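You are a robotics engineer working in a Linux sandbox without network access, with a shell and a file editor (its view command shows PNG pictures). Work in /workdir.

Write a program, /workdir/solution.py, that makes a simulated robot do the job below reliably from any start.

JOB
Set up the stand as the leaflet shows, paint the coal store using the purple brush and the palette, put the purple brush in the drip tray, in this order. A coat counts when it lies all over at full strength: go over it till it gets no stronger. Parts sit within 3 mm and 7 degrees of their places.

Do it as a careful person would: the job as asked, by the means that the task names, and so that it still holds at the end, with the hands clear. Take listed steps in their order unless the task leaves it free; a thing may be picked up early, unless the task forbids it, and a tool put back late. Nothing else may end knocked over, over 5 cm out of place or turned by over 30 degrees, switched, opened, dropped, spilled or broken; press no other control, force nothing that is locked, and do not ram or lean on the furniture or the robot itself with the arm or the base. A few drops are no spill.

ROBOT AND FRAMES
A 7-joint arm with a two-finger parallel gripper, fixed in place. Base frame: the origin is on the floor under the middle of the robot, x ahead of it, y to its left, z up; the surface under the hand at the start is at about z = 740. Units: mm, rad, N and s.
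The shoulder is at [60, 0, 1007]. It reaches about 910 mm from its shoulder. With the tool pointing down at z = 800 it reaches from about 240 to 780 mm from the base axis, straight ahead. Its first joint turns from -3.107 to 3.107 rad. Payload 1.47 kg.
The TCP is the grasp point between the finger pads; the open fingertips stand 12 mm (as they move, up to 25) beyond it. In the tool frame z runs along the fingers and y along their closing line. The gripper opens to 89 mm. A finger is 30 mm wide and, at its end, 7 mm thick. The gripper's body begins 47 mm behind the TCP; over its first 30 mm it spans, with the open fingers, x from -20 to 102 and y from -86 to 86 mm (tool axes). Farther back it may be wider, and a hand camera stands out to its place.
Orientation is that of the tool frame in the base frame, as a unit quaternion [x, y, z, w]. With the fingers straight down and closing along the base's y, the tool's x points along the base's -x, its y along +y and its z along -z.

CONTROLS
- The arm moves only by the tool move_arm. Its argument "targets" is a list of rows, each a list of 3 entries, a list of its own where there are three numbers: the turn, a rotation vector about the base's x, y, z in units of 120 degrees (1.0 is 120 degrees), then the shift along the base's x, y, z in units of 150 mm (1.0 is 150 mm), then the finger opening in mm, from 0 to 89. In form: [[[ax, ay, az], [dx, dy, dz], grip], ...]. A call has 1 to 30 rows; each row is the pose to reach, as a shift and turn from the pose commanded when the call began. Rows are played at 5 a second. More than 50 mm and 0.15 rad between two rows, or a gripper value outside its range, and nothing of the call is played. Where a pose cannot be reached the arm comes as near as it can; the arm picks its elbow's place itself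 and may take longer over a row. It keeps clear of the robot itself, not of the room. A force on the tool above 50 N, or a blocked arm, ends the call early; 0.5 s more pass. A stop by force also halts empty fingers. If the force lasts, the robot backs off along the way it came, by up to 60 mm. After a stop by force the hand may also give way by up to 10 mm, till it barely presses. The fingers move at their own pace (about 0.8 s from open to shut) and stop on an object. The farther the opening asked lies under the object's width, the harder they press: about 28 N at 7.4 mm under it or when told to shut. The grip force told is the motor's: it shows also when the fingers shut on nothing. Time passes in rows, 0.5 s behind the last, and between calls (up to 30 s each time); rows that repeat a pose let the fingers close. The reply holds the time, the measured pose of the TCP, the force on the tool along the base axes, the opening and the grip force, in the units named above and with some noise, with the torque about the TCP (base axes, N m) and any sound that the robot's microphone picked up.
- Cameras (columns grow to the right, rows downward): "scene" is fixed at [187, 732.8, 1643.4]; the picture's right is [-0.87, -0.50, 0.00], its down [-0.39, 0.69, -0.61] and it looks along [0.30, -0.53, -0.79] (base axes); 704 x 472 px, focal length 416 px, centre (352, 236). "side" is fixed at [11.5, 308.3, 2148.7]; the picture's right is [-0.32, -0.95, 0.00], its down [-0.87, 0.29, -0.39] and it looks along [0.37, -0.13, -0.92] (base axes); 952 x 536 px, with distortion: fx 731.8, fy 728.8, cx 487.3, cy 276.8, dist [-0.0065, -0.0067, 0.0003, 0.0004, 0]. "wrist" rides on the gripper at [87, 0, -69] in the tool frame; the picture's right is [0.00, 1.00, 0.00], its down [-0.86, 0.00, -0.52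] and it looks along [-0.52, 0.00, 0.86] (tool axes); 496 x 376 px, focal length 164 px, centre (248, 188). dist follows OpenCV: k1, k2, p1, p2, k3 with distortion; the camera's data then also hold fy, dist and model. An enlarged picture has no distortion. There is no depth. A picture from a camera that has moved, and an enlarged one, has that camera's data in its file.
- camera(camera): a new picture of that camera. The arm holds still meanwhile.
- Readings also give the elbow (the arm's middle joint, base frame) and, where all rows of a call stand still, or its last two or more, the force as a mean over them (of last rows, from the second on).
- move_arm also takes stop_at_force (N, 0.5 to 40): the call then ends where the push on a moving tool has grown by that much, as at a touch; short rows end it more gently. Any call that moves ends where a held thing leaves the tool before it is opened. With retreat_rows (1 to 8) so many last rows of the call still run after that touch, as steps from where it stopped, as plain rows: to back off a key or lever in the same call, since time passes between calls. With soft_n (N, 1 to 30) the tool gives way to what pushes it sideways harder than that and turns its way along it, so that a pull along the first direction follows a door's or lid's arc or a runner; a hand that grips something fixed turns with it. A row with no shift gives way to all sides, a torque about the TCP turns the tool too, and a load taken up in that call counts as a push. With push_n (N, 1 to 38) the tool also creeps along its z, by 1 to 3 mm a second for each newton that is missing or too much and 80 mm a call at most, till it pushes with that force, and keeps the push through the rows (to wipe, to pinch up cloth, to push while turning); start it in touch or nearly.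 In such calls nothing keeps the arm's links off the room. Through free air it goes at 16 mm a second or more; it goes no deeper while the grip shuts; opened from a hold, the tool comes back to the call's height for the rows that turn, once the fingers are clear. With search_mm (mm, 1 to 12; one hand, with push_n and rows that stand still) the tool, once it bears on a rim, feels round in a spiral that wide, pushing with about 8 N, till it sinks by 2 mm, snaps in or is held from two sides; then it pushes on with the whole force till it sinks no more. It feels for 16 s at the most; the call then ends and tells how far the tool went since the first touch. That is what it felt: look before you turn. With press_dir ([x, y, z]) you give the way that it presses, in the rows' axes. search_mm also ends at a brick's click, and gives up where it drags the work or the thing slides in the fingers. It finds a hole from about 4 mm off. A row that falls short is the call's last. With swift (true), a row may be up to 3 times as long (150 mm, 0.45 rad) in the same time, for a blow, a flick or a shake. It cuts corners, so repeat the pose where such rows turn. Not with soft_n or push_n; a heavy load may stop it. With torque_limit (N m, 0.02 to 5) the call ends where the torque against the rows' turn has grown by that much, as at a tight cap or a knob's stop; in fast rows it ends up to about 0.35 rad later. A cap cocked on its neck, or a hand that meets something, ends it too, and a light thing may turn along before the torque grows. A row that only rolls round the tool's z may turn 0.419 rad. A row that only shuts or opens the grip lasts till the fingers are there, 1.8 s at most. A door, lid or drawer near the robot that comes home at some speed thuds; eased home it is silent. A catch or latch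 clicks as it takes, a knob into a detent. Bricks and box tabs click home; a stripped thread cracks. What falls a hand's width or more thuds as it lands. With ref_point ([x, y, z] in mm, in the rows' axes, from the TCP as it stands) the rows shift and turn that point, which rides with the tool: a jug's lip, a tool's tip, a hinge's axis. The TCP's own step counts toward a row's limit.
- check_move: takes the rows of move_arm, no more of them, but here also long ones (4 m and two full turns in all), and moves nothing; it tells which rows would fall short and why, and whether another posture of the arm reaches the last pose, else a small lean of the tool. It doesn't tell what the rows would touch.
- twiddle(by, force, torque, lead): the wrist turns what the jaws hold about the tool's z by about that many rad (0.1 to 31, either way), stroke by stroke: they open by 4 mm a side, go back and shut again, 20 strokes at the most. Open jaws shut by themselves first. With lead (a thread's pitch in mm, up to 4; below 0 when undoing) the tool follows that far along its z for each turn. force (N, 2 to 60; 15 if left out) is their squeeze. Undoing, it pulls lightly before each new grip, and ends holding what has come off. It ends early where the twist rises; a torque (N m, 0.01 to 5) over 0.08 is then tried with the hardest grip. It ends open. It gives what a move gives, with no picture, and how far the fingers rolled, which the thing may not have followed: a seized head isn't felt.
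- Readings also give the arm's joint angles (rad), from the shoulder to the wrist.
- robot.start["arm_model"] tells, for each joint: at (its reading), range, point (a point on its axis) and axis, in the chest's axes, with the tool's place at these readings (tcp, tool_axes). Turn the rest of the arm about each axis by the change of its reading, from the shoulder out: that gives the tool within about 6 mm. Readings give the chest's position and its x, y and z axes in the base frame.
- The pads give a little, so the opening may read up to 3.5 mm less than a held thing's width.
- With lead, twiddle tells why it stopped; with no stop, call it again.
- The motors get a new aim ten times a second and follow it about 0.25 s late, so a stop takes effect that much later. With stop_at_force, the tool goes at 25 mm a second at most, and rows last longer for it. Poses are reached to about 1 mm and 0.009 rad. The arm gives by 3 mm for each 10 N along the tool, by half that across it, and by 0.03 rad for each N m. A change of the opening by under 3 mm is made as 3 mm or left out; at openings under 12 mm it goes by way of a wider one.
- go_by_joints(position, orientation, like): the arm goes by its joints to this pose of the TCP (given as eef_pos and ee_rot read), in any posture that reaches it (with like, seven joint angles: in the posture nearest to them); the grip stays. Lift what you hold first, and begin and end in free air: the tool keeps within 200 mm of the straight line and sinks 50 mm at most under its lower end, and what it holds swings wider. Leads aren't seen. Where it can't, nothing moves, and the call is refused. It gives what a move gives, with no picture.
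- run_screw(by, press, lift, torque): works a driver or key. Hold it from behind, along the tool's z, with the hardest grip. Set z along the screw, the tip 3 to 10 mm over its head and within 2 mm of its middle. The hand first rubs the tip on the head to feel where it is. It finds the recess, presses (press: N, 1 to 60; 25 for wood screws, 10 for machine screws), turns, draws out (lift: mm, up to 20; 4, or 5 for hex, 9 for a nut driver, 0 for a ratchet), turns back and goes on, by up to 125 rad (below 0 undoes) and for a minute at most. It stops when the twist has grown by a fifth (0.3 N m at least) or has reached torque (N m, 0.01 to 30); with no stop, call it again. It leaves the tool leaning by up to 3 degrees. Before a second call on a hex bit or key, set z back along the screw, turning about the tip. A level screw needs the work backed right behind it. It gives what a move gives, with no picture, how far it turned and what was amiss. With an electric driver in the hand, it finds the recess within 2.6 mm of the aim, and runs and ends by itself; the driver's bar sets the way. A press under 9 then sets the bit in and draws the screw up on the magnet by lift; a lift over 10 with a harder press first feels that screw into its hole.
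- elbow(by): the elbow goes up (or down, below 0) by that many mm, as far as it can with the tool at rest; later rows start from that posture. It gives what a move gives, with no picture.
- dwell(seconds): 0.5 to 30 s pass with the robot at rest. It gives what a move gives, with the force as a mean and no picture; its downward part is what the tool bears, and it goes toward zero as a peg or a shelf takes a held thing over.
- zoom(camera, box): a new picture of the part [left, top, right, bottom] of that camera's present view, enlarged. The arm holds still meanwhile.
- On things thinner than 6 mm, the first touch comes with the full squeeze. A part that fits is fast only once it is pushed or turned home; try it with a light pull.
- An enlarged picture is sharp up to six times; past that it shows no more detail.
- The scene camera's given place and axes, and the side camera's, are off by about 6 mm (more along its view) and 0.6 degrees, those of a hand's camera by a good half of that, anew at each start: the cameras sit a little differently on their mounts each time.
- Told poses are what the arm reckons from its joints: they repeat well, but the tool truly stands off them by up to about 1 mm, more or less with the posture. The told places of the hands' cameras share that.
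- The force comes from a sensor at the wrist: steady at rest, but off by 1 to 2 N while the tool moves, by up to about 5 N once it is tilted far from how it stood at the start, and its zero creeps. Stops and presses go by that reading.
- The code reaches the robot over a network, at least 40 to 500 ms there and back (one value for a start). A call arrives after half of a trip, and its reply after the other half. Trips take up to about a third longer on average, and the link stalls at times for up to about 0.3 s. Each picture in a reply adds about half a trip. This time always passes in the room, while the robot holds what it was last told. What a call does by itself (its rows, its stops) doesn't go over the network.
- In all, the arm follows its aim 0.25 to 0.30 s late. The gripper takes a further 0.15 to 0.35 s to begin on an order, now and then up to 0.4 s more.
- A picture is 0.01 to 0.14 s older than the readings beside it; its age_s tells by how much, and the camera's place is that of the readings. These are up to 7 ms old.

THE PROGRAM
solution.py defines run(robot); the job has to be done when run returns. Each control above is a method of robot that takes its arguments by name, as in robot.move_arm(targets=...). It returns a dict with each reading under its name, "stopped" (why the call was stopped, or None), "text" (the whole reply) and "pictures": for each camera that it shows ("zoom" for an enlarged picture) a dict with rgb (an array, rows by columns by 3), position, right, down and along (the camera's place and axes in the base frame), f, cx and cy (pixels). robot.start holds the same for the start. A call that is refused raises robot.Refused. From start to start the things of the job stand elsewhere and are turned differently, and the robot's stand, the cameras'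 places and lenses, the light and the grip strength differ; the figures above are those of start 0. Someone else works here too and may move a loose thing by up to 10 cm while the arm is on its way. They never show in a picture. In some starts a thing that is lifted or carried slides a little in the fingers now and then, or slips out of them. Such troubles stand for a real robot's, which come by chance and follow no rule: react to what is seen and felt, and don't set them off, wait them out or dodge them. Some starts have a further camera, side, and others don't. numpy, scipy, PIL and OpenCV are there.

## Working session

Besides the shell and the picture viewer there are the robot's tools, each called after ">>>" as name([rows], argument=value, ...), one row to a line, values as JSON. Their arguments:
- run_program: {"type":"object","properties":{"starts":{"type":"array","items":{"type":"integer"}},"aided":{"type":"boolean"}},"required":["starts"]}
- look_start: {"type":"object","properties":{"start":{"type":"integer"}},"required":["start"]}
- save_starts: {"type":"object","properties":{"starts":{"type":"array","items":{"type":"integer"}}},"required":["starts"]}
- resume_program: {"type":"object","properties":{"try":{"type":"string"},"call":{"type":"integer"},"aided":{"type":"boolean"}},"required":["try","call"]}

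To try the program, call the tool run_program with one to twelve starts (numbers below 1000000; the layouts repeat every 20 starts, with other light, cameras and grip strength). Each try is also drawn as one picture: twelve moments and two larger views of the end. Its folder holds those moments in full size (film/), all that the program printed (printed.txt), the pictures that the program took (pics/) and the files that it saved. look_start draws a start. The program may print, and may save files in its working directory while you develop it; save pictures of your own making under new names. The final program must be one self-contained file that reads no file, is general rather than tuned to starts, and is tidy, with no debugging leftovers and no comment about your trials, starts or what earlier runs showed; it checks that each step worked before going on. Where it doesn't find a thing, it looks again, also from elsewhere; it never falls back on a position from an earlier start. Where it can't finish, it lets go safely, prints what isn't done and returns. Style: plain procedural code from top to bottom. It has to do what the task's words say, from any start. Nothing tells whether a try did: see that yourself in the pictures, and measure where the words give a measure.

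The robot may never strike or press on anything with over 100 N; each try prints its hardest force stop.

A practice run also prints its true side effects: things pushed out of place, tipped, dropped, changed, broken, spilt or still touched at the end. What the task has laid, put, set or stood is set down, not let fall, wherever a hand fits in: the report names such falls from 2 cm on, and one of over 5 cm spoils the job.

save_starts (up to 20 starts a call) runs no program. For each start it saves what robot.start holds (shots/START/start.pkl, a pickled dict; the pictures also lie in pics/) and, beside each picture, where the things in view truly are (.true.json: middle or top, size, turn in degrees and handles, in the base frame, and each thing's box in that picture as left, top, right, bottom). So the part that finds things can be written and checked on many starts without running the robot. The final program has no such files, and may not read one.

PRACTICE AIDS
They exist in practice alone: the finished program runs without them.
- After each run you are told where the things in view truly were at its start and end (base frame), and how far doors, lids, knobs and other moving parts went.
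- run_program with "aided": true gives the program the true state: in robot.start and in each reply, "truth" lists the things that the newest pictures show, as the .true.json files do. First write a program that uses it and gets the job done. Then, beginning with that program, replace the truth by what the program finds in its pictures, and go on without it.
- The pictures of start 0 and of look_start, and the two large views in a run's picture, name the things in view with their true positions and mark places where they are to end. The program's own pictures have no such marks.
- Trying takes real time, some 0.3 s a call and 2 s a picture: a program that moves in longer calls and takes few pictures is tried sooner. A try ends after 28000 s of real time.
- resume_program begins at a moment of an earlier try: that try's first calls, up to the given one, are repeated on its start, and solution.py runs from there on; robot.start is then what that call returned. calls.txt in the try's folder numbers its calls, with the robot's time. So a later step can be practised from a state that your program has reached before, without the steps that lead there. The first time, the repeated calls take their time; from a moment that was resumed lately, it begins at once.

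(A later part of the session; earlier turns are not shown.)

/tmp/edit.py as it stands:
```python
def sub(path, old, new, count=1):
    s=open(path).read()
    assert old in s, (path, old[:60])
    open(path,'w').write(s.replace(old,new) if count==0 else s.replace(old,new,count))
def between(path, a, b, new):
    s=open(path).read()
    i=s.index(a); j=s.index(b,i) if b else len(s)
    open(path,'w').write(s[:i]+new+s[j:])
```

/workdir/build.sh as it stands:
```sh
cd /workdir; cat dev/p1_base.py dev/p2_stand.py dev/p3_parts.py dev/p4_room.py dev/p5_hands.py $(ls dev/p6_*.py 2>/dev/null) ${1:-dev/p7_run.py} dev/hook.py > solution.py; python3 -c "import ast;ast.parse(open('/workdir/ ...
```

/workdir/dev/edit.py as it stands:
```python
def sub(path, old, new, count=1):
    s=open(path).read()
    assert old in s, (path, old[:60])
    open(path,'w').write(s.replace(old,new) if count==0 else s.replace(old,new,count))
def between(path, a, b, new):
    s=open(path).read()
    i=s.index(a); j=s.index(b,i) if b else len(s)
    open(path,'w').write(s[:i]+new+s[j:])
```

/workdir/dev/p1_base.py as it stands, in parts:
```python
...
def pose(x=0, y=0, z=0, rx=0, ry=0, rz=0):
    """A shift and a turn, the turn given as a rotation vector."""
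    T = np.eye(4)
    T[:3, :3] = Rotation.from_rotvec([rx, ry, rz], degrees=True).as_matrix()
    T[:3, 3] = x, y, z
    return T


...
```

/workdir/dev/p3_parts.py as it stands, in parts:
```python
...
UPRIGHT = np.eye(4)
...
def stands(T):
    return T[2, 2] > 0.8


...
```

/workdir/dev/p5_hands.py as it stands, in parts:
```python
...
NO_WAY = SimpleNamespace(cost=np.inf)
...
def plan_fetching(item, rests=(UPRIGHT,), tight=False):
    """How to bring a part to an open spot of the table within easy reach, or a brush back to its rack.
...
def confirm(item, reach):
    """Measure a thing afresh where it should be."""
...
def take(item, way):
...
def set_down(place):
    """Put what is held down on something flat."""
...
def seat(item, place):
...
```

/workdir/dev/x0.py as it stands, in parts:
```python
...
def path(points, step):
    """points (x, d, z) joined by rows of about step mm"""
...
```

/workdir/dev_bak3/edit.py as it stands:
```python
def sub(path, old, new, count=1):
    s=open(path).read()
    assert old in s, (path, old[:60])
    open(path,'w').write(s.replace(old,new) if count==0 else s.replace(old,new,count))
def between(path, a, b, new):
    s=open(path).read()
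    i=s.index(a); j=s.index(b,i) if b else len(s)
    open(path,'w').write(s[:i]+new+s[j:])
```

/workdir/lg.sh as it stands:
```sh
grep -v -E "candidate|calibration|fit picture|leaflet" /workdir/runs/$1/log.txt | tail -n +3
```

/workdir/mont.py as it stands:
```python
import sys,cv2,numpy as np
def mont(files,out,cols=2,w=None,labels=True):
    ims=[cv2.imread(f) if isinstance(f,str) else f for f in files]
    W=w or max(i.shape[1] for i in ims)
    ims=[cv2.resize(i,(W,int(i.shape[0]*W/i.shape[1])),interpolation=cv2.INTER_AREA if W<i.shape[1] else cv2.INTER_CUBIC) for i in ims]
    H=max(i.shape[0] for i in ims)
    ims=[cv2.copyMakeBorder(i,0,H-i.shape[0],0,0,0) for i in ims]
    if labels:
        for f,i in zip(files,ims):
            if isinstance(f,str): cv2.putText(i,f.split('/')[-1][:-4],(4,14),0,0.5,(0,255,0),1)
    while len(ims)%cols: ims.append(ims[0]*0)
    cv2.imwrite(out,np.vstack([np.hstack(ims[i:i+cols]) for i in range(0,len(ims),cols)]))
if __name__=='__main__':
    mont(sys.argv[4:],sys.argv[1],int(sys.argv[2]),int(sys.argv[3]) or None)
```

```bash
cd /workdir && sh lg.sh 038_start7 | grep -E "plan |TROUBLE|gripped|confirm|AT |tape|touch|dip|bristles|coat|\] store|TRUTH coal|in tray" | cut -c1-150 | awk 'NR<=52 || /coat|store|tray/'
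```

```text
[742.1] plan coal store 20.39 tilt 66.0 at [-36.79   0.    50.69] width 60 65 place [280. -60.   0.] 160.0
[781.6] confirm coal store 0.84 [ 0.69 -0.36 -0.05] [ 0.08 -0.02 -0.  ]
[784.5] confirm coal store 0.91 [ 0.19  0.12 -0.56] [ 0.    0.08 -0.  ]
[788.6] gripped 59.5 27.6 [0.0, -0.2, 0.4]
[793.1]       AT coal store [316.04 -55.99  34.3 ] tilt 0 hand [314.63 -73.11 149.9 ]
[795.6] TROUBLE the coal store slipped out of the fingers
[871.9] confirm coal store 0.65 [-0.37  0.38  0.24] [ 0.    0.   -0.23]
[871.9] tape? [-0.97  0.07 -1.99]
[871.9] plan coal store 0.93 tilt 0.0 at [ 0.  0. 45.] width 60 74 place [  0. -44.  63.] 0.0
[877.3] confirm coal store 0.91 [-0.08 -0.51 -0.36] [ 0.    0.   -0.04]
[879.7] confirm coal store 0.91 [-0.09 -0.36 -0.06] [0.   0.   0.11]
[885.4] gripped 59.2 27.6 [0.1, 0.3, 0.4]
[900.5]       AT coal store [  0.67 -44.7   97.3 ] tilt 0 hand [ -0.46 -44.42 108.2 ]
[906.0]       TRUTH coal store [  0.67 -44.7   97.3 ] yaw 0.0 tilt 0 foot [803.0, 871.0]
[908.9] tape? [-1.22  0.11 -1.69]
[908.9] plan red brush 5.48 tilt -40.0 at [-18.43  -0.    73.98] width 9.5 23.5 place [130.   8.   4.] -150.0
[908.9] plan red brush 5.48 tilt -40.0 at [-18.43  -0.    73.98] width 9.5 23.5 place [130.   8.   4.] -150.0
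[922.7] confirm red brush 0.81 [-0.16  0.    0.13] [ 0.73 -0.02  0.  ]
[927.1] confirm red brush 0.76 [-0.05  0.12  0.04] [0.03 0.02 0.  ]
[931.3] gripped 9.6 28.1 [0.1, 1.2, 2.4]
[960.6]       AT red round brush [130.06   8.34  79.3 ] tilt 0 hand [145.83  17.32  76.5 ]
[966.0] plan red brush 5.81 tilt 58.0 at [-19.89   0.    73.91] width 9.5 23.5 place [130. -48.   4.] 150.0
[974.3] confirm red brush 0.82 [-0.49 -0.9  -0.45] [-0.07  0.15 -0.  ]
[978.6] confirm red brush 0.87 [-0.26 -0.05  0.76] [-0.09  0.   -0.  ]
[982.8] gripped 9.6 27.6 [1.0, 1.8, 1.5]
[1012.3]       AT red round brush [129.36 -47.52  79.3 ] tilt 0 hand [147.68 -57.77  77.1 ]
[1017.8] plan purple brush 6.77 tilt 90.0 at [-15.5    0.    58.03] width 9.5 23.5 place [  -0.62 -219.13  115.26] -90.0
[1031.3] confirm purple brush 0.69 [-0.4  -2.23 -0.21] [-0.07  0.06  0.  ]
[1035.6] confirm purple brush 0.79 [-0.52 -0.21  0.05] [-0.07  0.06  0.  ]
[1039.6] gripped 9.6 27.9 [-0.4, 0.2, 0.2]
[1043.9] store 0.63 [0.24 0.35 0.41] [ 0.01 -0.1  -0.16]
[1045.6]       TRUTH coal store [  0.67 -44.7   97.3 ] yaw 0.0 tilt 0 foot [803.0, 871.0]
[1059.6] touch [-0.35 -0.46 19.77] [1.6, 0.2, 3.6]
[1060.8] dip [-0.35 -0.46 19.77] [1.5, 0.0, 3.6]
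[1061.9] bristles [-1.22  0.81 -0.41]
[1087.9] touch [-0.27  0.09 19.7 ] [1.9, 0.3, 3.5]
[1089.0] dip [-0.34  0.02 19.7 ] [1.8, 0.2, 3.5]
[1090.2] bristles [-1.07  0.76 -0.3 ]
[1116.7] touch [-0.5   0.1  19.96] [1.6, -0.2, 3.8]
[1117.9] dip [-0.6  -0.24 19.86] [1.3, -0.3, 5.9]
[1119.0] bristles [-1.16  0.79 -0.45]
[1144.8] touch [ 0.09  0.05 19.95] [1.7, 0.1, 3.6]
[1145.9] dip [ 0.21 -0.11 19.86] [1.0, -0.2, 5.8]
[1147.1] bristles [-1.2   0.79 -0.4 ]
[1169.2] store 0.62 [0.17 0.66 0.18] [ 0.05 -0.08 -2.21]
[1170.9]       TRUTH coal store [  0.67 -43.29  97.3 ] yaw -2.0 tilt 0 foot [803.0, 871.0]
[1170.9] coat 0.42 0.33 gain 0.48 
[1183.9] touch [ 0.15  0.24 20.26] [1.4, 0.4, 3.6]
[1185.0] dip [ 0.22  0.17 20.26] [1.4, 0.4, 3.7]
[1186.2] bristles [-1.16  0.78 -0.43]
[1212.0] touch [-0.68 -0.25 20.27] [1.6, 0.0, 3.4]
[1213.1] dip [-0.61 -0.17 20.27] [1.6, 0.0, 3.3]
[1294.8] store 0.64 [-0.28  0.49  0.29] [ 0.07 -0.07 -0.27]
[1296.5]       TRUTH coal store [ -0.04 -42.58  97.3 ] yaw -2.0 tilt 0 foot [803.0, 871.0]
[1296.5] coat 0.43 0.34 gain 0.07 
[1320.6] store 0.63 [0.07 0.02 0.01] [ 0.03 -0.02  0.17]
[1322.3]       TRUTH coal store [ -0.04 -42.58  97.3 ] yaw -2.0 tilt 0 foot [803.0, 871.0]
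[1345.5] store 0.62 [ 0.38 -0.   -0.08] [0.04 0.   1.76]
[1347.2]       TRUTH coal store [  0.67 -43.29  97.3 ] yaw -1.0 tilt 0 foot [803.0, 871.0]
[1349.8] confirm drip tray 0.94 [ 0.31  0.38 -0.38] [0.   0.   0.03]
[1359.6] in tray [[ 75.29  -0.41   8.92]
```

```bash
cd /workdir && cat > /tmp/e8.py <<'EOF'
import sys; sys.path.insert(0,'/workdir/dev')
from edit import *
p='/workdir/dev/p5_hands.py'
between(p,'def make_ready(','def seat(','''def plan_detour(item, good_enough):
    """The best way to put a part down in the open: standing if that is easy, else perhaps on its side."""
    on_side = [rest @ pose(rz=spin) for rest in item.rests if abs(rest[2, 2]) < 0.5
               for spin in range(0, 360, min(item.period, 180) or 45)]
    best = NO_WAY
    for tight, rests in product((False, True), [[UPRIGHT]] + [on_side] * (not stands(item.T))):
        way = plan_fetching(item, rests, tight)
        best = min(best, SimpleNamespace(**{**vars(way), "cost": way.cost + 2 * tight + 4 * (rests is on_side)}), key=lambda way: way.cost)
        if best.cost < 11 or good_enough:
            break
    return best


def make_ready(item, planner):
    """The way to take a part for its next use. If it lies badly for that, it is first put down elsewhere."""
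    way = planner(item)
    for limit in (6, 14, np.inf):
        if way.cost < limit:
            break
        detour = plan_detour(item, way.cost < 14)
        if way.cost <= detour.cost + 3:
            break
        take(item, detour)
        set_down(detour.place)
        confirm(item, 9)
        way = planner(item)
    return way


''')
EOF
python3 /tmp/e8.py; sh build.sh
```

```text
(no output)
```

>>> run_program(starts=[13,14,15,17,18,19,3,0], aided=true)

```text
start 13: the program ran to its end; ended at 1340 s after 771 calls; force stops 0; side effects: none; picture: runs/039_start13/film.png
truly, at the start (base frame, mm): stubby brown paint pot middle [135.0, 451.0, 775.0], turned -120.0 degrees; stubby red paint pot middle [278.0, 477.0, 775.0], turned 140.0 degrees; stubby cream paint pot middle [192.0, 400.0, 775.0], turned -147.0 degrees; stubby grey paint pot middle [377.0, 488.0, 775.0], turned 48.0 degrees; thimble cup middle [563.0, -20.0, 753.0], turned -168.0 degrees; thimble cup middle [674.0, 119.0, 753.0], turned 23.0 degrees; brush washing beaker middle [434.0, 625.0, 764.0], turned 12.0 degrees; dabbing sponge middle [325.0, 524.0, 755.0], turned -178.0 degrees; wooden painting handle middle [826.0, 212.0, 768.0], turned -173.0 degrees; model cradle middle [718.0, 230.0, 747.0], turned 155.0 degrees; coal store middle [770.0, 130.0, 774.0], turned -33.0 degrees; palette middle [668.0, 25.0, 749.0], turned 38.0 degrees; red round brush middle [325.0, 286.0, 756.0], turned 46.0 degrees; red round brush middle [355.0, 315.0, 756.0], turned 46.0 degrees; purple brush middle [501.0, 170.0, 756.0], turned 46.0 degrees; drip tray top [487.0, 111.0, 744.0], turned -47.0 degrees
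truly, at the end (base frame, mm): stubby brown paint pot middle [486.0, 423.0, 783.0], turned -166.0 degrees; stubby red paint pot middle [528.0, 379.0, 783.0], turned 95.0 degrees; stubby cream paint pot middle [571.0, 338.0, 783.0], turned -117.0 degrees; stubby grey paint pot middle [613.0, 295.0, 783.0], turned 32.0 degrees; thimble cup middle [385.0, 373.0, 767.0], turned -138.0 degrees; thimble cup middle [418.0, 405.0, 767.0], turned 53.0 degrees; brush washing beaker middle [447.0, 344.0, 776.0], turned -48.0 degrees; dabbing sponge middle [454.0, 453.0, 769.0], turned 135.0 degrees; wooden painting handle middle [483.0, 292.0, 773.0], turned 133.0 degrees; model cradle middle [483.0, 292.0, 800.0], turned 133.0 degrees; coal store middle [484.0, 292.0, 837.0], turned -47.0 degrees; palette middle [536.0, 257.0, 765.0], turned 135.0 degrees; red round brush middle [612.0, 237.0, 819.0], turned 116.0 degrees; red round brush middle [572.0, 197.0, 819.0], turned 102.0 degrees; purple brush middle [488.0, 110.0, 749.0], turned -140.0 degrees; drip tray top [487.0, 110.0, 744.0], turned -47.0 degrees

start 14: the program ran to its end; ended at 1172 s after 587 calls; force stops 0; side effects: none; picture: runs/039_start14/film.png
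truly, at the start (base frame, mm): stubby brown paint pot middle [375.0, 418.0, 775.0], turned -44.0 degrees; stubby red paint pot middle [572.0, 496.0, 775.0], turned 14.0 degrees; stubby cream paint pot middle [704.0, 442.0, 775.0], turned -2.0 degrees; stubby grey paint pot middle [541.0, 560.0, 775.0], turned 156.0 degrees; thimble cup middle [609.0, -38.0, 753.0], turned -177.0 degrees; thimble cup middle [437.0, 53.0, 753.0], turned -39.0 degrees; brush washing beaker middle [473.0, 536.0, 764.0], turned 159.0 degrees; dabbing sponge middle [397.0, 495.0, 755.0], turned 133.0 degrees; wooden painting handle middle [519.0, 47.0, 768.0], turned 57.0 degrees; model cradle middle [645.0, 40.0, 747.0], turned -102.0 degrees; coal store middle [680.0, -50.0, 774.0], turned -4.0 degrees; palette middle [446.0, -19.0, 749.0], turned 106.0 degrees; red round brush middle [432.0, 372.0, 756.0], turned 1.0 degrees; red round brush middle [474.0, 372.0, 756.0], turned 1.0 degrees; purple brush middle [474.0, 166.0, 756.0], turned 1.0 degrees; drip tray top [402.0, 191.0, 744.0], turned -93.0 degrees
truly, at the end (base frame, mm): stubby brown paint pot middle [642.0, 355.0, 783.0], turned -89.0 degrees; stubby red paint pot middle [641.0, 295.0, 783.0], turned -2.0 degrees; stubby cream paint pot middle [641.0, 236.0, 783.0], turned 58.0 degrees; stubby grey paint pot middle [641.0, 175.0, 783.0], turned -173.0 degrees; thimble cup middle [536.0, 391.0, 767.0], turned -162.0 degrees; thimble cup middle [582.0, 391.0, 767.0], turned -39.0 degrees; brush washing beaker middle [560.0, 327.0, 776.0], turned 144.0 degrees; dabbing sponge middle [641.0, 399.0, 769.0], turned 90.0 degrees; wooden painting handle middle [548.0, 265.0, 773.0], turned 90.0 degrees; model cradle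 middle [548.0, 265.0, 800.0], turned -91.0 degrees; coal store middle [548.0, 265.0, 837.0], turned -91.0 degrees; palette middle [560.0, 203.0, 765.0], turned 90.0 degrees; red round brush middle [600.0, 135.0, 819.0], turned 146.0 degrees; red round brush middle [544.0, 135.0, 819.0], turned -35.0 degrees; purple brush middle [403.0, 193.0, 749.0], turned -4.0 degrees; drip tray top [404.0, 191.0, 744.0], turned -93.0 degrees

start 15: the program ran to its end; ended at 1147 s after 596 calls; force stops 0; side effects: none; picture: runs/039_start15/film.png
truly, at the start (base frame, mm): stubby brown paint pot middle [403.0, 288.0, 775.0], turned 139.0 degrees; stubby red paint pot middle [325.0, 371.0, 775.0], turned -42.0 degrees; stubby cream paint pot middle [394.0, 530.0, 775.0], turned -64.0 degrees; stubby grey paint pot middle [450.0, 492.0, 775.0], turned -168.0 degrees; thimble cup middle [788.0, 276.0, 753.0], turned 93.0 degrees; thimble cup middle [662.0, -10.0, 753.0], turned -15.0 degrees; brush washing beaker middle [436.0, 588.0, 764.0], turned -48.0 degrees; dabbing sponge middle [311.0, 473.0, 755.0], turned -66.0 degrees; wooden painting handle middle [696.0, 430.0, 768.0], turned 165.0 degrees; model cradle middle [794.0, 173.0, 747.0], turned -42.0 degrees; coal store middle [874.0, 334.0, 774.0], turned -35.0 degrees; palette middle [702.0, 65.0, 749.0], turned 110.0 degrees; red round brush middle [431.0, 321.0, 756.0], turned 46.0 degrees; red round brush middle [461.0, 351.0, 756.0], turned 46.0 degrees; purple brush middle [607.0, 205.0, 756.0], turned 46.0 degrees; drip tray top [541.0, 168.0, 744.0], turned -47.0 degrees
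truly, at the end (base frame, mm): stubby brown paint pot middle [592.0, 457.0, 783.0], turned 79.0 degrees; stubby red paint pot middle [634.0, 415.0, 783.0], turned -71.0 degrees; stubby cream paint pot middle [677.0, 372.0, 783.0], turned -94.0 degrees; stubby grey paint pot middle [719.0, 330.0, 783.0], turned 161.0 degrees; thimble cup middle [491.0, 408.0, 767.0], turned 124.0 degrees; thimble cup middle [524.0, 440.0, 767.0], turned -2.0 degrees; brush washing beaker middle [553.0, 380.0, 776.0], turned -93.0 degrees; dabbing sponge middle [561.0, 489.0, 769.0], turned -45.0 degrees; wooden painting handle middle [589.0, 328.0, 773.0], turned -136.0 degrees; model cradle middle [589.0, 328.0, 800.0], turned -47.0 degrees; coal store middle [589.0, 328.0, 837.0], turned -47.0 degrees; palette middle [642.0, 292.0, 765.0], turned 135.0 degrees; red round brush middle [718.0, 272.0, 819.0], turned 87.0 degrees; red round brush middle [678.0, 233.0, 819.0], turned 116.0 degrees; purple brush middle [540.0, 170.0, 749.0], turned 40.0 degrees; drip tray top [543.0, 169.0, 744.0], turned -48.0 degrees

start 17: the program ran to its end; ended at 1180 s after 613 calls; force stops 0; side effects: none; picture: runs/039_start17/film.png
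truly, at the start (base frame, mm): stubby brown paint pot middle [598.0, 119.0, 775.0], turned -101.0 degrees; stubby red paint pot middle [596.0, 197.0, 775.0], turned 15.0 degrees; stubby cream paint pot middle [356.0, 239.0, 775.0], turned 121.0 degrees; stubby grey paint pot middle [432.0, 167.0, 775.0], turned 69.0 degrees; thimble cup middle [297.0, -294.0, 753.0], turned -3.0 degrees; thimble cup middle [368.0, -338.0, 753.0], turned 17.0 degrees; brush washing beaker middle [437.0, 237.0, 764.0], turned -84.0 degrees; dabbing sponge middle [513.0, 221.0, 755.0], turned 45.0 degrees; wooden painting handle middle [589.0, -78.0, 768.0], turned 92.0 degrees; model cradle middle [492.0, -256.0, 747.0], turned -110.0 degrees; coal store middle [609.0, -342.0, 774.0], turned -140.0 degrees; palette middle [382.0, -261.0, 749.0], turned 83.0 degrees; red round brush middle [332.0, 72.0, 756.0], turned 1.0 degrees; red round brush middle [374.0, 72.0, 756.0], turned 1.0 degrees; purple brush middle [374.0, -134.0, 756.0], turned 1.0 degrees; drip tray top [315.0, -121.0, 744.0], turned -90.0 degrees
truly, at the end (base frame, mm): stubby brown paint pot middle [542.0, 55.0, 783.0], turned -19.0 degrees; stubby red paint pot middle [542.0, -4.0, 783.0], turned 30.0 degrees; stubby cream paint pot middle [542.0, -65.0, 783.0], turned 77.0 degrees; stubby grey paint pot middle [542.0, -125.0, 783.0], turned 39.0 degrees; thimble cup middle [436.0, 91.0, 767.0], turned 42.0 degrees; thimble cup middle [482.0, 91.0, 767.0], turned 77.0 degrees; brush washing beaker middle [460.0, 27.0, 776.0], turned -95.0 degrees; dabbing sponge middle [542.0, 99.0, 769.0], turned 90.0 degrees; wooden painting handle middle [448.0, -35.0, 773.0], turned -1.0 degrees; model cradle middle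 [449.0, -34.0, 800.0], turned -91.0 degrees; coal store middle [449.0, -34.0, 837.0], turned -91.0 degrees; palette middle [460.0, -97.0, 765.0], turned 90.0 degrees; red round brush middle [500.0, -165.0, 819.0], turned 155.0 degrees; red round brush middle [444.0, -165.0, 819.0], turned 60.0 degrees; purple brush middle [314.0, -121.0, 749.0], turned 3.0 degrees; drip tray top [318.0, -122.0, 744.0], turned -88.0 degrees

start 18: the program ran to its end; ended at 1001 s after 543 calls; force stops 0; side effects: none; picture: runs/039_start18/film.png
truly, at the start (base frame, mm): stubby brown paint pot middle [130.0, 414.0, 775.0], turned -132.0 degrees; stubby red paint pot middle [321.0, 509.0, 775.0], turned -162.0 degrees; stubby cream paint pot middle [265.0, 203.0, 775.0], turned 36.0 degrees; stubby grey paint pot middle [482.0, 611.0, 775.0], turned 34.0 degrees; thimble cup middle [667.0, 162.0, 753.0], turned 106.0 degrees; thimble cup middle [471.0, 17.0, 753.0], turned -108.0 degrees; brush washing beaker middle [221.0, 495.0, 764.0], turned -46.0 degrees; dabbing sponge middle [211.0, 391.0, 755.0], turned 119.0 degrees; wooden painting handle middle [597.0, 177.0, 768.0], turned -98.0 degrees; model cradle middle [644.0, 67.0, 747.0], turned -113.0 degrees; coal store middle [654.0, 259.0, 774.0], turned -148.0 degrees; palette middle [518.0, 70.0, 749.0], turned 161.0 degrees; red round brush middle [255.0, 286.0, 756.0], turned 46.0 degrees; red round brush middle [284.0, 315.0, 756.0], turned 46.0 degrees; purple brush middle [430.0, 170.0, 756.0], turned 46.0 degrees; drip tray top [389.0, 138.0, 744.0], turned -43.0 degrees
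truly, at the end (base frame, mm): stubby brown paint pot middle [415.0, 423.0, 783.0], turned -150.0 degrees; stubby red paint pot middle [457.0, 380.0, 783.0], turned -133.0 degrees; stubby cream paint pot middle [499.0, 337.0, 783.0], turned -84.0 degrees; stubby grey paint pot middle [542.0, 295.0, 783.0], turned 19.0 degrees; thimble cup middle [346.0, 404.0, 771.0], turned -170.0 degrees; thimble cup middle [315.0, 373.0, 767.0], turned -92.0 degrees; brush washing beaker middle [377.0, 345.0, 776.0], turned -76.0 degrees; dabbing sponge middle [384.0, 454.0, 769.0], turned 135.0 degrees; wooden painting handle middle [412.0, 292.0, 773.0], turned -137.0 degrees; model cradle middle [412.0, 293.0, 800.0], turned -47.0 degrees; coal store middle [413.0, 293.0, 837.0], turned -47.0 degrees; palette middle [465.0, 257.0, 765.0], turned 135.0 degrees; red round brush middle [541.0, 237.0, 819.0], turned 173.0 degrees; red round brush middle [501.0, 197.0, 819.0], turned 116.0 degrees; purple brush middle [388.0, 137.0, 749.0], turned 46.0 degrees; drip tray top [389.0, 137.0, 744.0], turned -42.0 degrees

start 19: the program ran to its end; ended at 976 s after 554 calls; force stops 0; side effects: none; picture: runs/039_start19/film.png
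truly, at the start (base frame, mm): stubby brown paint pot middle [427.0, 613.0, 775.0], turned 68.0 degrees; stubby red paint pot middle [363.0, 186.0, 775.0], turned -148.0 degrees; stubby cream paint pot middle [579.0, 414.0, 775.0], turned 113.0 degrees; stubby grey paint pot middle [171.0, 400.0, 775.0], turned 103.0 degrees; thimble cup middle [549.0, -17.0, 753.0], turned 120.0 degrees; thimble cup middle [635.0, 129.0, 753.0], turned -63.0 degrees; brush washing beaker middle [359.0, 529.0, 764.0], turned 120.0 degrees; dabbing sponge middle [346.0, 445.0, 755.0], turned 172.0 degrees; wooden painting handle middle [630.0, 360.0, 768.0], turned -131.0 degrees; model cradle middle [737.0, 101.0, 747.0], turned 16.0 degrees; coal store middle [703.0, 232.0, 774.0], turned -17.0 degrees; palette middle [633.0, -8.0, 749.0], turned 85.0 degrees; red round brush middle [325.0, 286.0, 756.0], turned 46.0 degrees; red round brush middle [355.0, 315.0, 756.0], turned 46.0 degrees; purple brush middle [501.0, 170.0, 756.0], turned 46.0 degrees; drip tray top [480.0, 104.0, 744.0], turned -51.0 degrees
truly, at the end (base frame, mm): stubby brown paint pot middle [486.0, 422.0, 783.0], turned 53.0 degrees; stubby red paint pot middle [528.0, 379.0, 783.0], turned 167.0 degrees; stubby cream paint pot middle [571.0, 337.0, 783.0], turned 67.0 degrees; stubby grey paint pot middle [613.0, 295.0, 783.0], turned 133.0 degrees; thimble cup middle [418.0, 405.0, 767.0], turned -149.0 degrees; thimble cup middle [385.0, 372.0, 767.0], turned -32.0 degrees; brush washing beaker middle [447.0, 344.0, 776.0], turned 120.0 degrees; dabbing sponge middle [454.0, 453.0, 769.0], turned 135.0 degrees; wooden painting handle middle [483.0, 292.0, 773.0], turned -47.0 degrees; model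 cradle middle [483.0, 292.0, 800.0], turned -47.0 degrees; coal store middle [484.0, 292.0, 837.0], turned -47.0 degrees; palette middle [536.0, 257.0, 765.0], turned 135.0 degrees; red round brush middle [612.0, 236.0, 819.0], turned 101.0 degrees; red round brush middle [572.0, 197.0, 819.0], turned 101.0 degrees; purple brush middle [481.0, 104.0, 749.0], turned -138.0 degrees; drip tray top [479.0, 102.0, 744.0], turned -51.0 degrees

start 3: the program ran to its end; ended at 1068 s after 588 calls; force stops 0; side effects: none; picture: runs/039_start3/film.png
truly, at the start (base frame, mm): stubby brown paint pot middle [168.0, 593.0, 775.0], turned -88.0 degrees; stubby red paint pot middle [277.0, 342.0, 775.0], turned 70.0 degrees; stubby cream paint pot middle [233.0, 538.0, 775.0], turned 135.0 degrees; stubby grey paint pot middle [150.0, 490.0, 775.0], turned 137.0 degrees; thimble cup middle [531.0, 148.0, 753.0], turned -62.0 degrees; thimble cup middle [650.0, 326.0, 753.0], turned 27.0 degrees; brush washing beaker middle [334.0, 624.0, 764.0], turned -27.0 degrees; dabbing sponge middle [379.0, 702.0, 755.0], turned 177.0 degrees; wooden painting handle middle [643.0, 171.0, 768.0], turned 139.0 degrees; model cradle middle [586.0, 257.0, 747.0], turned -152.0 degrees; coal store middle [710.0, 247.0, 774.0], turned -25.0 degrees; palette middle [573.0, 100.0, 749.0], turned -69.0 degrees; red round brush middle [290.0, 392.0, 756.0], turned 46.0 degrees; red round brush middle [320.0, 422.0, 756.0], turned 46.0 degrees; purple brush middle [465.0, 276.0, 756.0], turned 46.0 degrees; drip tray top [413.0, 239.0, 744.0], turned -45.0 degrees
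truly, at the end (base frame, mm): stubby brown paint pot middle [451.0, 528.0, 783.0], turned -103.0 degrees; stubby red paint pot middle [493.0, 486.0, 783.0], turned 10.0 degrees; stubby cream paint pot middle [536.0, 444.0, 783.0], turned 165.0 degrees; stubby grey paint pot middle [577.0, 402.0, 783.0], turned 168.0 degrees; thimble cup middle [382.0, 511.0, 767.0], turned -122.0 degrees; thimble cup middle [350.0, 479.0, 767.0], turned 103.0 degrees; brush washing beaker middle [412.0, 450.0, 776.0], turned -26.0 degrees; dabbing sponge middle [419.0, 560.0, 769.0], turned -44.0 degrees; wooden painting handle middle [448.0, 398.0, 773.0], turned -136.0 degrees; model cradle middle [448.0, 398.0, 800.0], turned 134.0 degrees; coal store middle [448.0, 399.0, 837.0], turned -46.0 degrees; palette middle [500.0, 363.0, 765.0], turned -45.0 degrees; red round brush middle [577.0, 343.0, 819.0], turned 123.0 degrees; red round brush middle [537.0, 303.0, 819.0], turned 119.0 degrees; purple brush middle [415.0, 240.0, 749.0], turned -136.0 degrees; drip tray top [415.0, 241.0, 744.0], turned -44.0 degrees

start 0: the program ran to its end; ended at 987 s after 569 calls; force stops 0; side effects: none; picture: runs/039_start0/film.png
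truly, at the start (base frame, mm): stubby brown paint pot middle [581.0, 538.0, 775.0], turned 29.0 degrees; stubby red paint pot middle [674.0, 560.0, 775.0], turned 60.0 degrees; stubby cream paint pot middle [500.0, 540.0, 775.0], turned 64.0 degrees; stubby grey paint pot middle [415.0, 519.0, 775.0], turned -157.0 degrees; thimble cup middle [434.0, 32.0, 753.0], turned -80.0 degrees; thimble cup middle [375.0, 25.0, 753.0], turned 15.0 degrees; brush washing beaker middle [389.0, 586.0, 764.0], turned -92.0 degrees; dabbing sponge middle [617.0, 459.0, 755.0], turned -121.0 degrees; wooden painting handle middle [374.0, -47.0, 768.0], turned -36.0 degrees; model cradle middle [597.0, 45.0, 747.0], turned 151.0 degrees; coal store middle [668.0, -45.0, 774.0], turned 0.0 degrees; palette middle [480.0, -59.0, 749.0], turned -62.0 degrees; red round brush middle [432.0, 372.0, 756.0], turned 1.0 degrees; red round brush middle [474.0, 372.0, 756.0], turned 1.0 degrees; purple brush middle [474.0, 166.0, 756.0], turned 1.0 degrees; drip tray top [407.0, 164.0, 744.0], turned -90.0 degrees
truly, at the end (base frame, mm): stubby brown paint pot middle [641.0, 355.0, 783.0], turned 29.0 degrees; stubby red paint pot middle [642.0, 295.0, 783.0], turned 90.0 degrees; stubby cream paint pot middle [641.0, 235.0, 783.0], turned 80.0 degrees; stubby grey paint pot middle [642.0, 176.0, 783.0], turned -172.0 degrees; thimble cup middle [582.0, 391.0, 767.0], turned -80.0 degrees; thimble cup middle [536.0, 391.0, 767.0], turned -44.0 degrees; brush washing beaker middle [560.0, 327.0, 776.0], turned -122.0 degrees; dabbing sponge middle [642.0, 399.0, 769.0], turned -90.0 degrees; wooden painting handle middle [548.0, 265.0, 773.0], turned -1.0 degrees; model cradle middle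 [548.0, 265.0, 800.0], turned 89.0 degrees; coal store middle [549.0, 265.0, 837.0], turned -91.0 degrees; palette middle [560.0, 203.0, 765.0], turned -90.0 degrees; red round brush middle [600.0, 135.0, 819.0], turned 146.0 degrees; red round brush middle [544.0, 135.0, 819.0], turned -19.0 degrees; purple brush middle [407.0, 165.0, 749.0], turned -2.0 degrees; drip tray top [406.0, 165.0, 744.0], turned -89.0 degrees
```

```bash
cd /workdir; grep -E "TROUBLE|gone" runs/039_*/log.txt | cut -c1-150; sh lg.sh 039_start18 | grep -n -A19 "plan thimble" | grep -v -E "travel|neighbour" | cut -c1-170 | head -48; grep -n "AT thimble" runs/039_start18/log.txt
```

```text
runs/039_start13/log.txt:[165.0] TROUBLE the red brush is not where it was
runs/039_start13/log.txt:[779.8] TROUBLE the red brush does not go into its place
runs/039_start14/log.txt:[309.3] TROUBLE the handle is not where it was
runs/039_start14/log.txt:[352.6] gone? purple brush
runs/039_start15/log.txt:[535.1] TROUBLE the cradle slipped out of the fingers
runs/039_start17/log.txt:[426.8] TROUBLE the red brush is not where it was
runs/039_start17/log.txt:[541.8] TROUBLE the purple brush is not where it was
122:[315.2] plan thimble cup 1.64 tilt 0.0 at [ 0.    0.   34.72] width 29 43 place [-126.  -10.   14.] 90.0
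123:[315.2] plan thimble cup 1.64 tilt 0.0 at [ 0.    0.   34.72] width 29 43 place [-126.  -10.   14.] 90.0
125-[326.4] confirm thimble cup 0.72 [ 0.26 -0.03 -0.07] [0. 0. 0.]
131-[330.1] confirm thimble cup 0.85 [-0.57 -0.62  0.02] [0. 0. 0.]
132-[334.5] gripped 29.2 27.3 [-0.1, -0.2, 0.1]
134-[344.3] hold 0.19 [0.79 0.41 0.28 0.29] [-6.91  0.06  1.07] [-0.11 -6.1  -0.03] 28.8
135-[344.3] stand here 0.97 [-0.23 -0.2  -0.24]
136-[347.1]   free [-0.1, -0.4, -0.3] None
137-[349.8]   pressed 10.2 [-1.1, -1.3, 3.1] [-0.34, -0.41, 0.43] None
138-[352.5]   pressed 0.0 [0.6, -0.1, 2.0] [-0.74, -0.23, 2.77] None
139-[352.5] seating [0. 0. 0.] [ 0.33  0.46 -0.11] [-0.15 -0.38  0.07]
140-[352.5]       AT thimble cup [-125.84  -11.86   31.02] tilt 39 hand [-126.48   -6.84   49.32]
141-[356.0] seated 0.38 [-1.17 -0.08  0.24] [ 0.05 -0.27 -0.  ] or 0.5 [-0.17  0.29 -0.67] [  0.83 -11.57  -0.  ]
142-[357.5]       TRUTH thimble cup [-125.84  -11.86   31.02] yaw -124.97 tilt 39 foot [748.0, 795.0]
--
145:[357.5] plan thimble cup 2.76 tilt 0.0 at [ 0.   -0.   34.72] width 29 43 place [-126.  -56.   14.] 15.0
146:[357.5] plan thimble cup 2.76 tilt 0.0 at [ 0.   -0.   34.72] width 29 43 place [-126.  -56.   14.] 15.0
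148-[363.9] confirm thimble cup 0.78 [ 0.38 -1.51 -0.13] [0. 0. 0.]
152-[367.3] confirm thimble cup 0.78 [0.22 0.86 0.03] [0. 0. 0.]
153-[371.7] gripped 29.6 27.2 [-0.4, -0.2, 0.4]
155-[377.9] hold 0.6 [0.63 0.74 0.8  0.49] [-1.64  0.33  1.34] [-0.41  0.11 -0.01] 29.6
156-[377.9] stand here 0.92 [ 0.3  -0.34 -0.36]
157-[380.8]   free [-0.1, 0.0, 0.1] None
158-[383.5]   pressed 5.0 [-0.1, 0.2, 0.4] [-0.66, -0.51, 1.86] None
159-[386.2]   pressed 6.5 [-1.2, 1.0, 2.6] [-1.15, -0.89, 1.45] None
160-[388.9]   pressed -0.1 [-0.3, 0.3, 1.1] [-0.52, 0.31, 3.03] None
161-[388.9] seating [0. 0. 0.] [-0.37 -2.3  -1.03] [ 0.53 -0.52  0.11]
162-[388.9]       AT thimble cup [-125.82  -55.7    27.02] tilt 0 hand [-125.68  -57.68   49.02]
163-[392.4] seated 0.66 [-0.13 -0.25  0.08] [ 0.22 -0.1   0.  ] or 0.89 [0.18 1.14 0.95] [ 2.89 -0.74  0.  ]
164-[393.8]       TRUTH thimble cup [-125.84  -11.86   31.02] yaw -124.97 tilt 39 foot [748.0, 795.0]
165-[393.8]       TRUTH thimble cup [-125.82  -55.7    27.02] yaw -46.97 tilt 0 foot [754.0, 780.0]
222:[352.5]       AT thimble cup [-125.84  -11.86   31.02] tilt 39 hand [-126.48   -6.84   49.32]
249:[388.9]       AT thimble cup [-125.82  -55.7    27.02] tilt 0 hand [-125.68  -57.68   49.02]
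```

```bash
cd /workdir && sed -n 205,226p runs/039_start18/log.txt | grep "fit picture"; ls runs/039_start18/*thimble*; python3 mont.py tmp_m.png 3 600 $(ls runs/039_start18/*thimble*.jpg | sed -n '2,4p;6,8p')
```

```text
[330.1]    fit picture 31
[344.3]    fit picture 32
[344.3]    fit picture 33
[356.0]    fit picture 34
runs/039_start18/fit030_thimble_cup.jpg
runs/039_start18/fit031_thimble_cup.jpg
runs/039_start18/fit032_thimble_cup.jpg
runs/039_start18/fit034_thimble_cup.jpg
runs/039_start18/fit035_thimble_cup.jpg
runs/039_start18/fit036_thimble_cup.jpg
runs/039_start18/fit037_thimble_cup.jpg
runs/039_start18/fit039_thimble_cup.jpg
```

View /workdir/tmp_m.png

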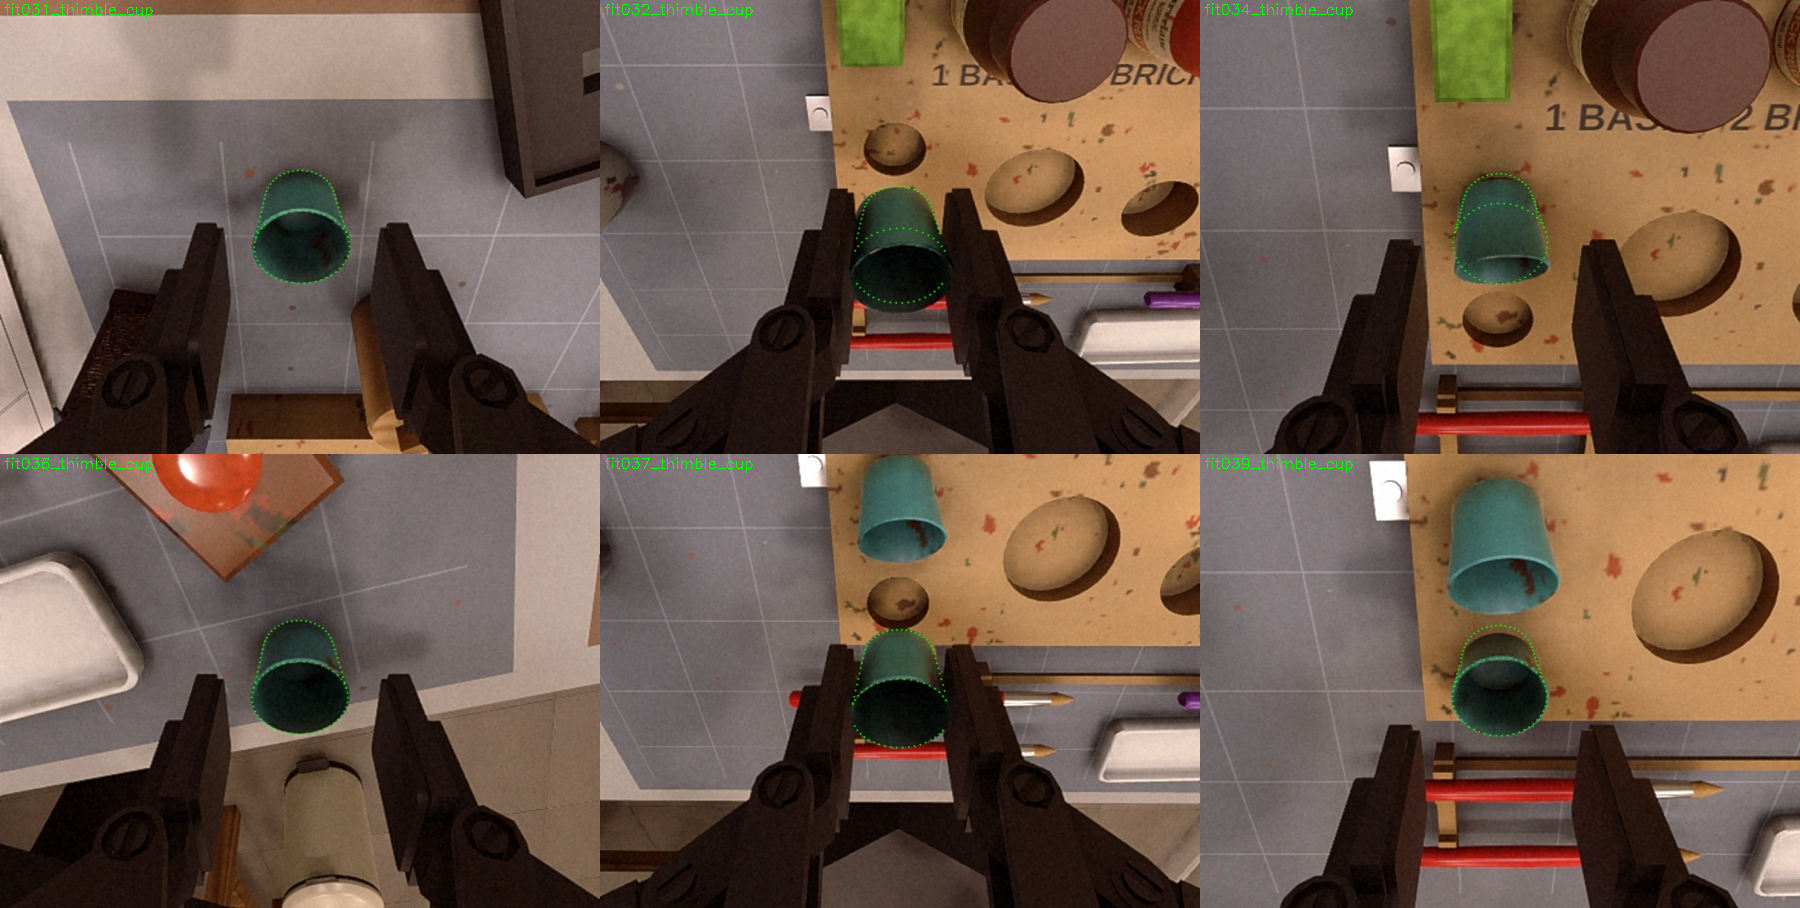

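```bash
cd /workdir && python3 - <<'EOF'
import re,glob,collections,numpy as np
lv=collections.defaultdict(list); hv=collections.defaultdict(list)
for f in sorted(glob.glob('runs/03[4-9]*/log.txt')):
    name=None
    for l in open(f):
        m=re.search(r'confirm (.*?) [01]\.',l)
        if m: name=m.group(1); name='pot' if 'pot' in name else name
        m=re.search(r'seated ([\d.]+) .* or ([\d.]+)',l)
        if m: lv[name].append((float(m.group(1)),float(m.group(2)),f[5:-8]))
        m=re.search(r'hold ([\d.]+) \[([^\]]*)\] \[([^\]]*)\] \[([^\]]*)\]',l)
        if m:
            firm=float(m.group(1)); sl=max(map(float,m.group(2).split())); t=np.array(m.group(4).split(),float); sh=np.array(m.group(3).split(),float)
            hv[name].append((max(firm,sl),firm,abs(t).max(),abs(sh).max(),f[5:-8]))
for k,v in lv.items():
    a=sorted(v); print(k,len(v),'level low',[(x[0],x[1]) for x in a[:6]],'med',a[len(a)//2][0],'max gap',sorted(round(x[1]-x[0],2) for x in v)[-4:])
print()
for k,v in hv.items():
    a=sorted(v); print(k,len(v),'low',[x[0] for x in a[:5]],'med',a[len(a)//2][0],'turns',[(x[2],x[3],x[4][4:]) for x in sorted(v,key=lambda x:-x[2])[:4]])
EOF
sh lg.sh 039_start13 | grep -B45 "does not go into" | grep -E "hold|seating|plan|stand here|pressed" | cut -c1-150 | head -40
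```

```text
pot 92 level low [(0.55, 0.53), (0.55, 0.55), (0.58, 0.55), (0.6, 0.59), (0.6, 0.6), (0.6, 0.61)] med 0.73 max gap [0.02, 0.02, 0.04, 0.04]
sponge 23 level low [(0.68, 0.67), (0.73, 0.75), (0.74, 0.73), (0.76, 0.75), (0.76, 0.75), (0.77, 0.75)] med 0.82 max gap [0.01, 0.02, 0.02, 0.03]
thimble cup 47 level low [(0.38, 0.5), (0.45, 0.75), (0.61, 0.74), (0.66, 0.89), (0.68, 0.82), (0.68, 0.83)] med 0.77 max gap [0.15, 0.18, 0.23, 0.3]
palette 23 level low [(0.89, 0.89), (0.91, 0.91), (0.92, 0.92), (0.92, 0.92), (0.92, 0.93), (0.93, 0.93)] med 0.95 max gap [0.01, 0.01, 0.01, 0.01]
beaker 23 level low [(0.87, 0.87), (0.88, 0.88), (0.9, 0.89), (0.9, 0.89), (0.9, 0.9), (0.9, 0.9)] med 0.91 max gap [0.0, 0.0, 0.0, 0.0]
handle 23 level low [(0.57, 0.58), (0.69, 0.71), (0.7, 0.78), (0.71, 0.69), (0.75, 0.73), (0.75, 0.76)] med 0.8 max gap [0.01, 0.02, 0.02, 0.08]
cradle 22 level low [(0.88, 0.88), (0.89, 0.88), (0.9, 0.9), (0.91, 0.91), (0.92, 0.92), (0.92, 0.92)] med 0.93 max gap [0.0, 0.0, 0.0, 0.0]
coal store 23 level low [(0.54, 0.7), (0.69, 0.78), (0.72, 0.71), (0.73, 0.72), (0.74, 0.58), (0.74, 0.75)] med 0.77 max gap [0.01, 0.01, 0.09, 0.16]
red brush 38 level low [(0.65, 0.67), (0.71, 0.76), (0.78, 0.78), (0.78, 0.79), (0.79, 0.77), (0.81, 0.81)] med 0.85 max gap [0.02, 0.02, 0.02, 0.05]

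pot 97 low [0.49, 0.58, 0.58, 0.58, 0.59] med 0.77 turns [(np.float64(1.2), np.float64(12.43), 'start17'), (np.float64(0.77), np.float64(13.01), 'start17'), (np.float64(0.48), np.float64(8.7), 'start13'), (np.float64(0.31), np.float64(2.71), 'start18')]
sponge 26 low [0.65, 0.68, 0.69, 0.73, 0.76] med 0.84 turns [(np.float64(4.67), np.float64(6.19), 'start4'), (np.float64(0.91), np.float64(0.23), 'start7'), (np.float64(0.12), np.float64(0.28), 'start2'), (np.float64(0.11), np.float64(0.46), 'start3')]
thimble cup 73 low [0.68, 0.69, 0.7, 0.72, 0.72] med 0.81 turns [(np.float64(6.1), np.float64(6.91), 'start18'), (np.float64(1.8), np.float64(0.86), 'start15'), (np.float64(1.72), np.float64(0.91), 'start1'), (np.float64(1.71), np.float64(1.04), 'start1')]
palette 24 low [0.82, 0.83, 0.87, 0.88, 0.9] med 0.93 turns [(np.float64(1.24), np.float64(0.76), 'start9'), (np.float64(0.74), np.float64(0.41), 'start2'), (np.float64(0.64), np.float64(0.42), 'start5'), (np.float64(0.62), np.float64(0.14), 'start3')]
beaker 25 low [0.78, 0.78, 0.81, 0.82, 0.84] med 0.92 turns [(np.float64(0.22), np.float64(0.37), 'start5'), (np.float64(0.15), np.float64(0.17), 'start15'), (np.float64(0.1), np.float64(0.33), 'start4'), (np.float64(0.1), np.float64(0.14), 'start17')]
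handle 24 low [0.59, 0.68, 0.73, 0.73, 0.78] med 0.83 turns [(np.float64(0.28), np.float64(0.27), 'start5'), (np.float64(0.15), np.float64(0.16), 'start5'), (np.float64(0.11), np.float64(0.47), 'start1'), (np.float64(0.11), np.float64(0.25), 'start3')]
cradle 139 low [0.37, 0.76, 0.76, 0.77, 0.77] med 0.82 turns [(np.float64(1.64), np.float64(6.0), 'start1'), (np.float64(0.49), np.float64(5.08), 'start2'), (np.float64(0.36), np.float64(0.4), 'start14'), (np.float64(0.26), np.float64(0.12), 'start5')]
coal store 24 low [0.61, 0.61, 0.7, 0.75, 0.75] med 0.8 turns [(np.float64(4.7), np.float64(16.83), 'start7'), (np.float64(0.21), np.float64(0.41), 'start6'), (np.float64(0.15), np.float64(0.17), 'start9'), (np.float64(0.15), np.float64(0.59), 'start18')]
red brush 296 low [0.62, 0.62, 0.64, 0.65, 0.65] med 0.91 turns [(np.float64(4.05), np.float64(3.28), 'start13'), (np.float64(0.98), np.float64(1.89), 'start7'), (np.float64(0.53), np.float64(0.37), 'start7'), (np.float64(0.39), np.float64(0.51), 'start2')]
purple brush 495 low [0.7, 0.7, 0.71, 0.71, 0.71] med 0.85 turns [(np.float64(2.89), np.float64(2.72), 'start11'), (np.float64(2.63), np.float64(2.76), 'start5'), (np.float64(2.4), np.float64(2.37), 'start1'), (np.float64(1.93), np.float64(2.07), 'start5')]
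drip tray 19 low [0.79, 0.81, 0.82, 0.85, 0.85] med 0.87 turns [(np.float64(0.15), np.float64(0.28), 'start5'), (np.float64(0.1), np.float64(0.07), 'start14'), (np.float64(0.1), np.float64(0.12), 'start17'), (np.float64(0.1), np.float64(0.16), 'start3')]
[716.3]   pressed 4.5 [-0.9, 0.0, 2.9] [-0.91, -0.4, 2.24] None
[718.9]   pressed 0.2 [-0.8, -0.4, 4.6] [-0.33, -0.18, 3.14] None
[718.9] seating [2.12 2.12 0.  ] [ 2.54 -1.62 15.49] [-0.04  0.17  0.09]
[721.2] travel 7 rows, height 140.7 joints [ 0.55  0.4  -0.38  1.98  1.25  0.85  1.13] planned [0.18 0.37 0.03 1.99 1.12 0.74 1.18]
[721.2] hold 0.93 [0.94 0.92 0.81 0.73] [ 0.   -0.11 -0.01] [ 0.03  0.   -0.09] 9.5
[721.2] stand here 0.73 [-0.13 -0.17  0.01]
[726.5]   pressed 4.6 [-0.7, -0.7, 2.4] [-0.83, -0.63, 2.02] None
[729.1]   pressed 0.1 [-0.3, -0.2, 2.6] [-0.45, -0.26, 2.68] None
[729.1] seating [0. 3. 0.] [ 3.02  0.71 15.11] [0.1  0.05 0.05]
[731.5] travel 7 rows, height 140.4 joints [ 0.53  0.4  -0.37  1.98  1.25  0.86  1.13] planned [0.18 0.37 0.03 1.99 1.12 0.74 1.18]
[731.5] hold 0.92 [0.94 0.92 0.83 0.74] [0.   0.09 0.02] [-0.03  0.    0.09] 9.5
[731.5] stand here 0.72 [-0.14 -0.27 -0.06]
[736.7]   pressed 3.7 [0.1, -1.2, 2.4] [-0.68, -0.81, 2.01] None
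[739.4]   pressed 0.0 [0.1, -0.7, 2.8] [0.08, -0.97, 2.91] None
[739.4] seating [-2.12  2.12  0.  ] [ 2.02  2.88 15.48] [0.15 0.03 0.08]
[741.6] travel 7 rows, height 140.7 joints [ 0.52  0.4  -0.35  1.98  1.25  0.85  1.13] planned [0.18 0.37 0.03 1.99 1.12 0.74 1.18]
[741.6] hold 0.93 [0.91 0.9  0.74 0.77] [ 0.   -0.09  0.01] [ 0.02  0.   -0.05] 9.5
[741.6] stand here 0.74 [-0.27 -0.14 -0.27]
[746.9]   pressed 4.8 [-0.8, -0.4, 2.9] [-0.93, -0.62, 2.13] None
[749.5]   pressed 0.0 [-0.7, -0.4, 2.9] [-0.7, -0.36, 2.92] None
[749.5] seating [-3.  0.  0.] [-0.43  2.99 15.81] [ 0.04 -0.06  0.07]
[751.7] travel 7 rows, height 140.8 joints [ 0.51  0.39 -0.34  1.98  1.24  0.84  1.13] planned [0.18 0.37 0.03 1.99 1.12 0.74 1.18]
[751.7] hold 0.98 [0.99 0.98 0.77 0.74] [ 0.05  0.07 -0.  ] [-0.02  0.01  0.05] 9.5
[751.7] stand here 0.71 [-0.14 -0.22  0.14]
[757.0]   pressed 4.4 [-1.1, -0.8, 4.5] [-0.68, -0.62, 2.56] None
[759.6]   pressed 0.1 [-0.5, -0.4, 3.5] [-0.36, -0.35, 3.53] None
[759.6] seating [-2.12 -2.12  0.  ] [-1.78  0.68 15.47] [-0.1  -0.36 -0.07]
[761.8] travel 7 rows, height 140.8 joints [ 0.49  0.39 -0.32  1.98  1.24  0.84  1.13] planned [0.18 0.37 0.03 1.99 1.12 0.74 1.18]
[761.8] hold 0.94 [0.98 0.99 0.81 0.7 ] [ 0.14  0.13 -0.03] [-0.03  0.03  0.17] 9.5
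[761.8] stand here 0.71 [ 0.08 -0.34  0.3 ]
[767.1]   pressed 4.9 [0.3, 0.5, 2.3] [-0.87, -0.59, 2.36] None
[769.7]   pressed -0.1 [0.0, 0.0, 3.5] [0.08, -0.02, 3.4] None
[769.7] seating [-0. -3.  0.] [-3.36  0.27 15.27] [ 0.63  0.19 -0.26]
[771.9] travel 7 rows, height 141.0 joints [ 0.48  0.39 -0.31  1.98  1.23  0.83  1.14] planned [0.18 0.37 0.03 1.99 1.12 0.74 1.17]
[771.9] hold 0.96 [0.96 0.96 0.85 0.78] [-0.03 -0.12 -0.04] [ 0.03 -0.   -0.14] 9.5
[771.9] stand here 0.72 [ 0.16 -0.33  0.31]
[777.2]   pressed 4.4 [-1.2, -0.9, 3.4] [-1.07, -0.85, 2.36] None
[779.8]   pressed 0.0 [-0.5, -0.3, 3.2] [-0.66, -0.4, 3.22] None
[779.8] seating [ 2.12 -2.12  0.  ] [-1.44 -2.51 15.18] [-0.14 -0.39  0.33]
```

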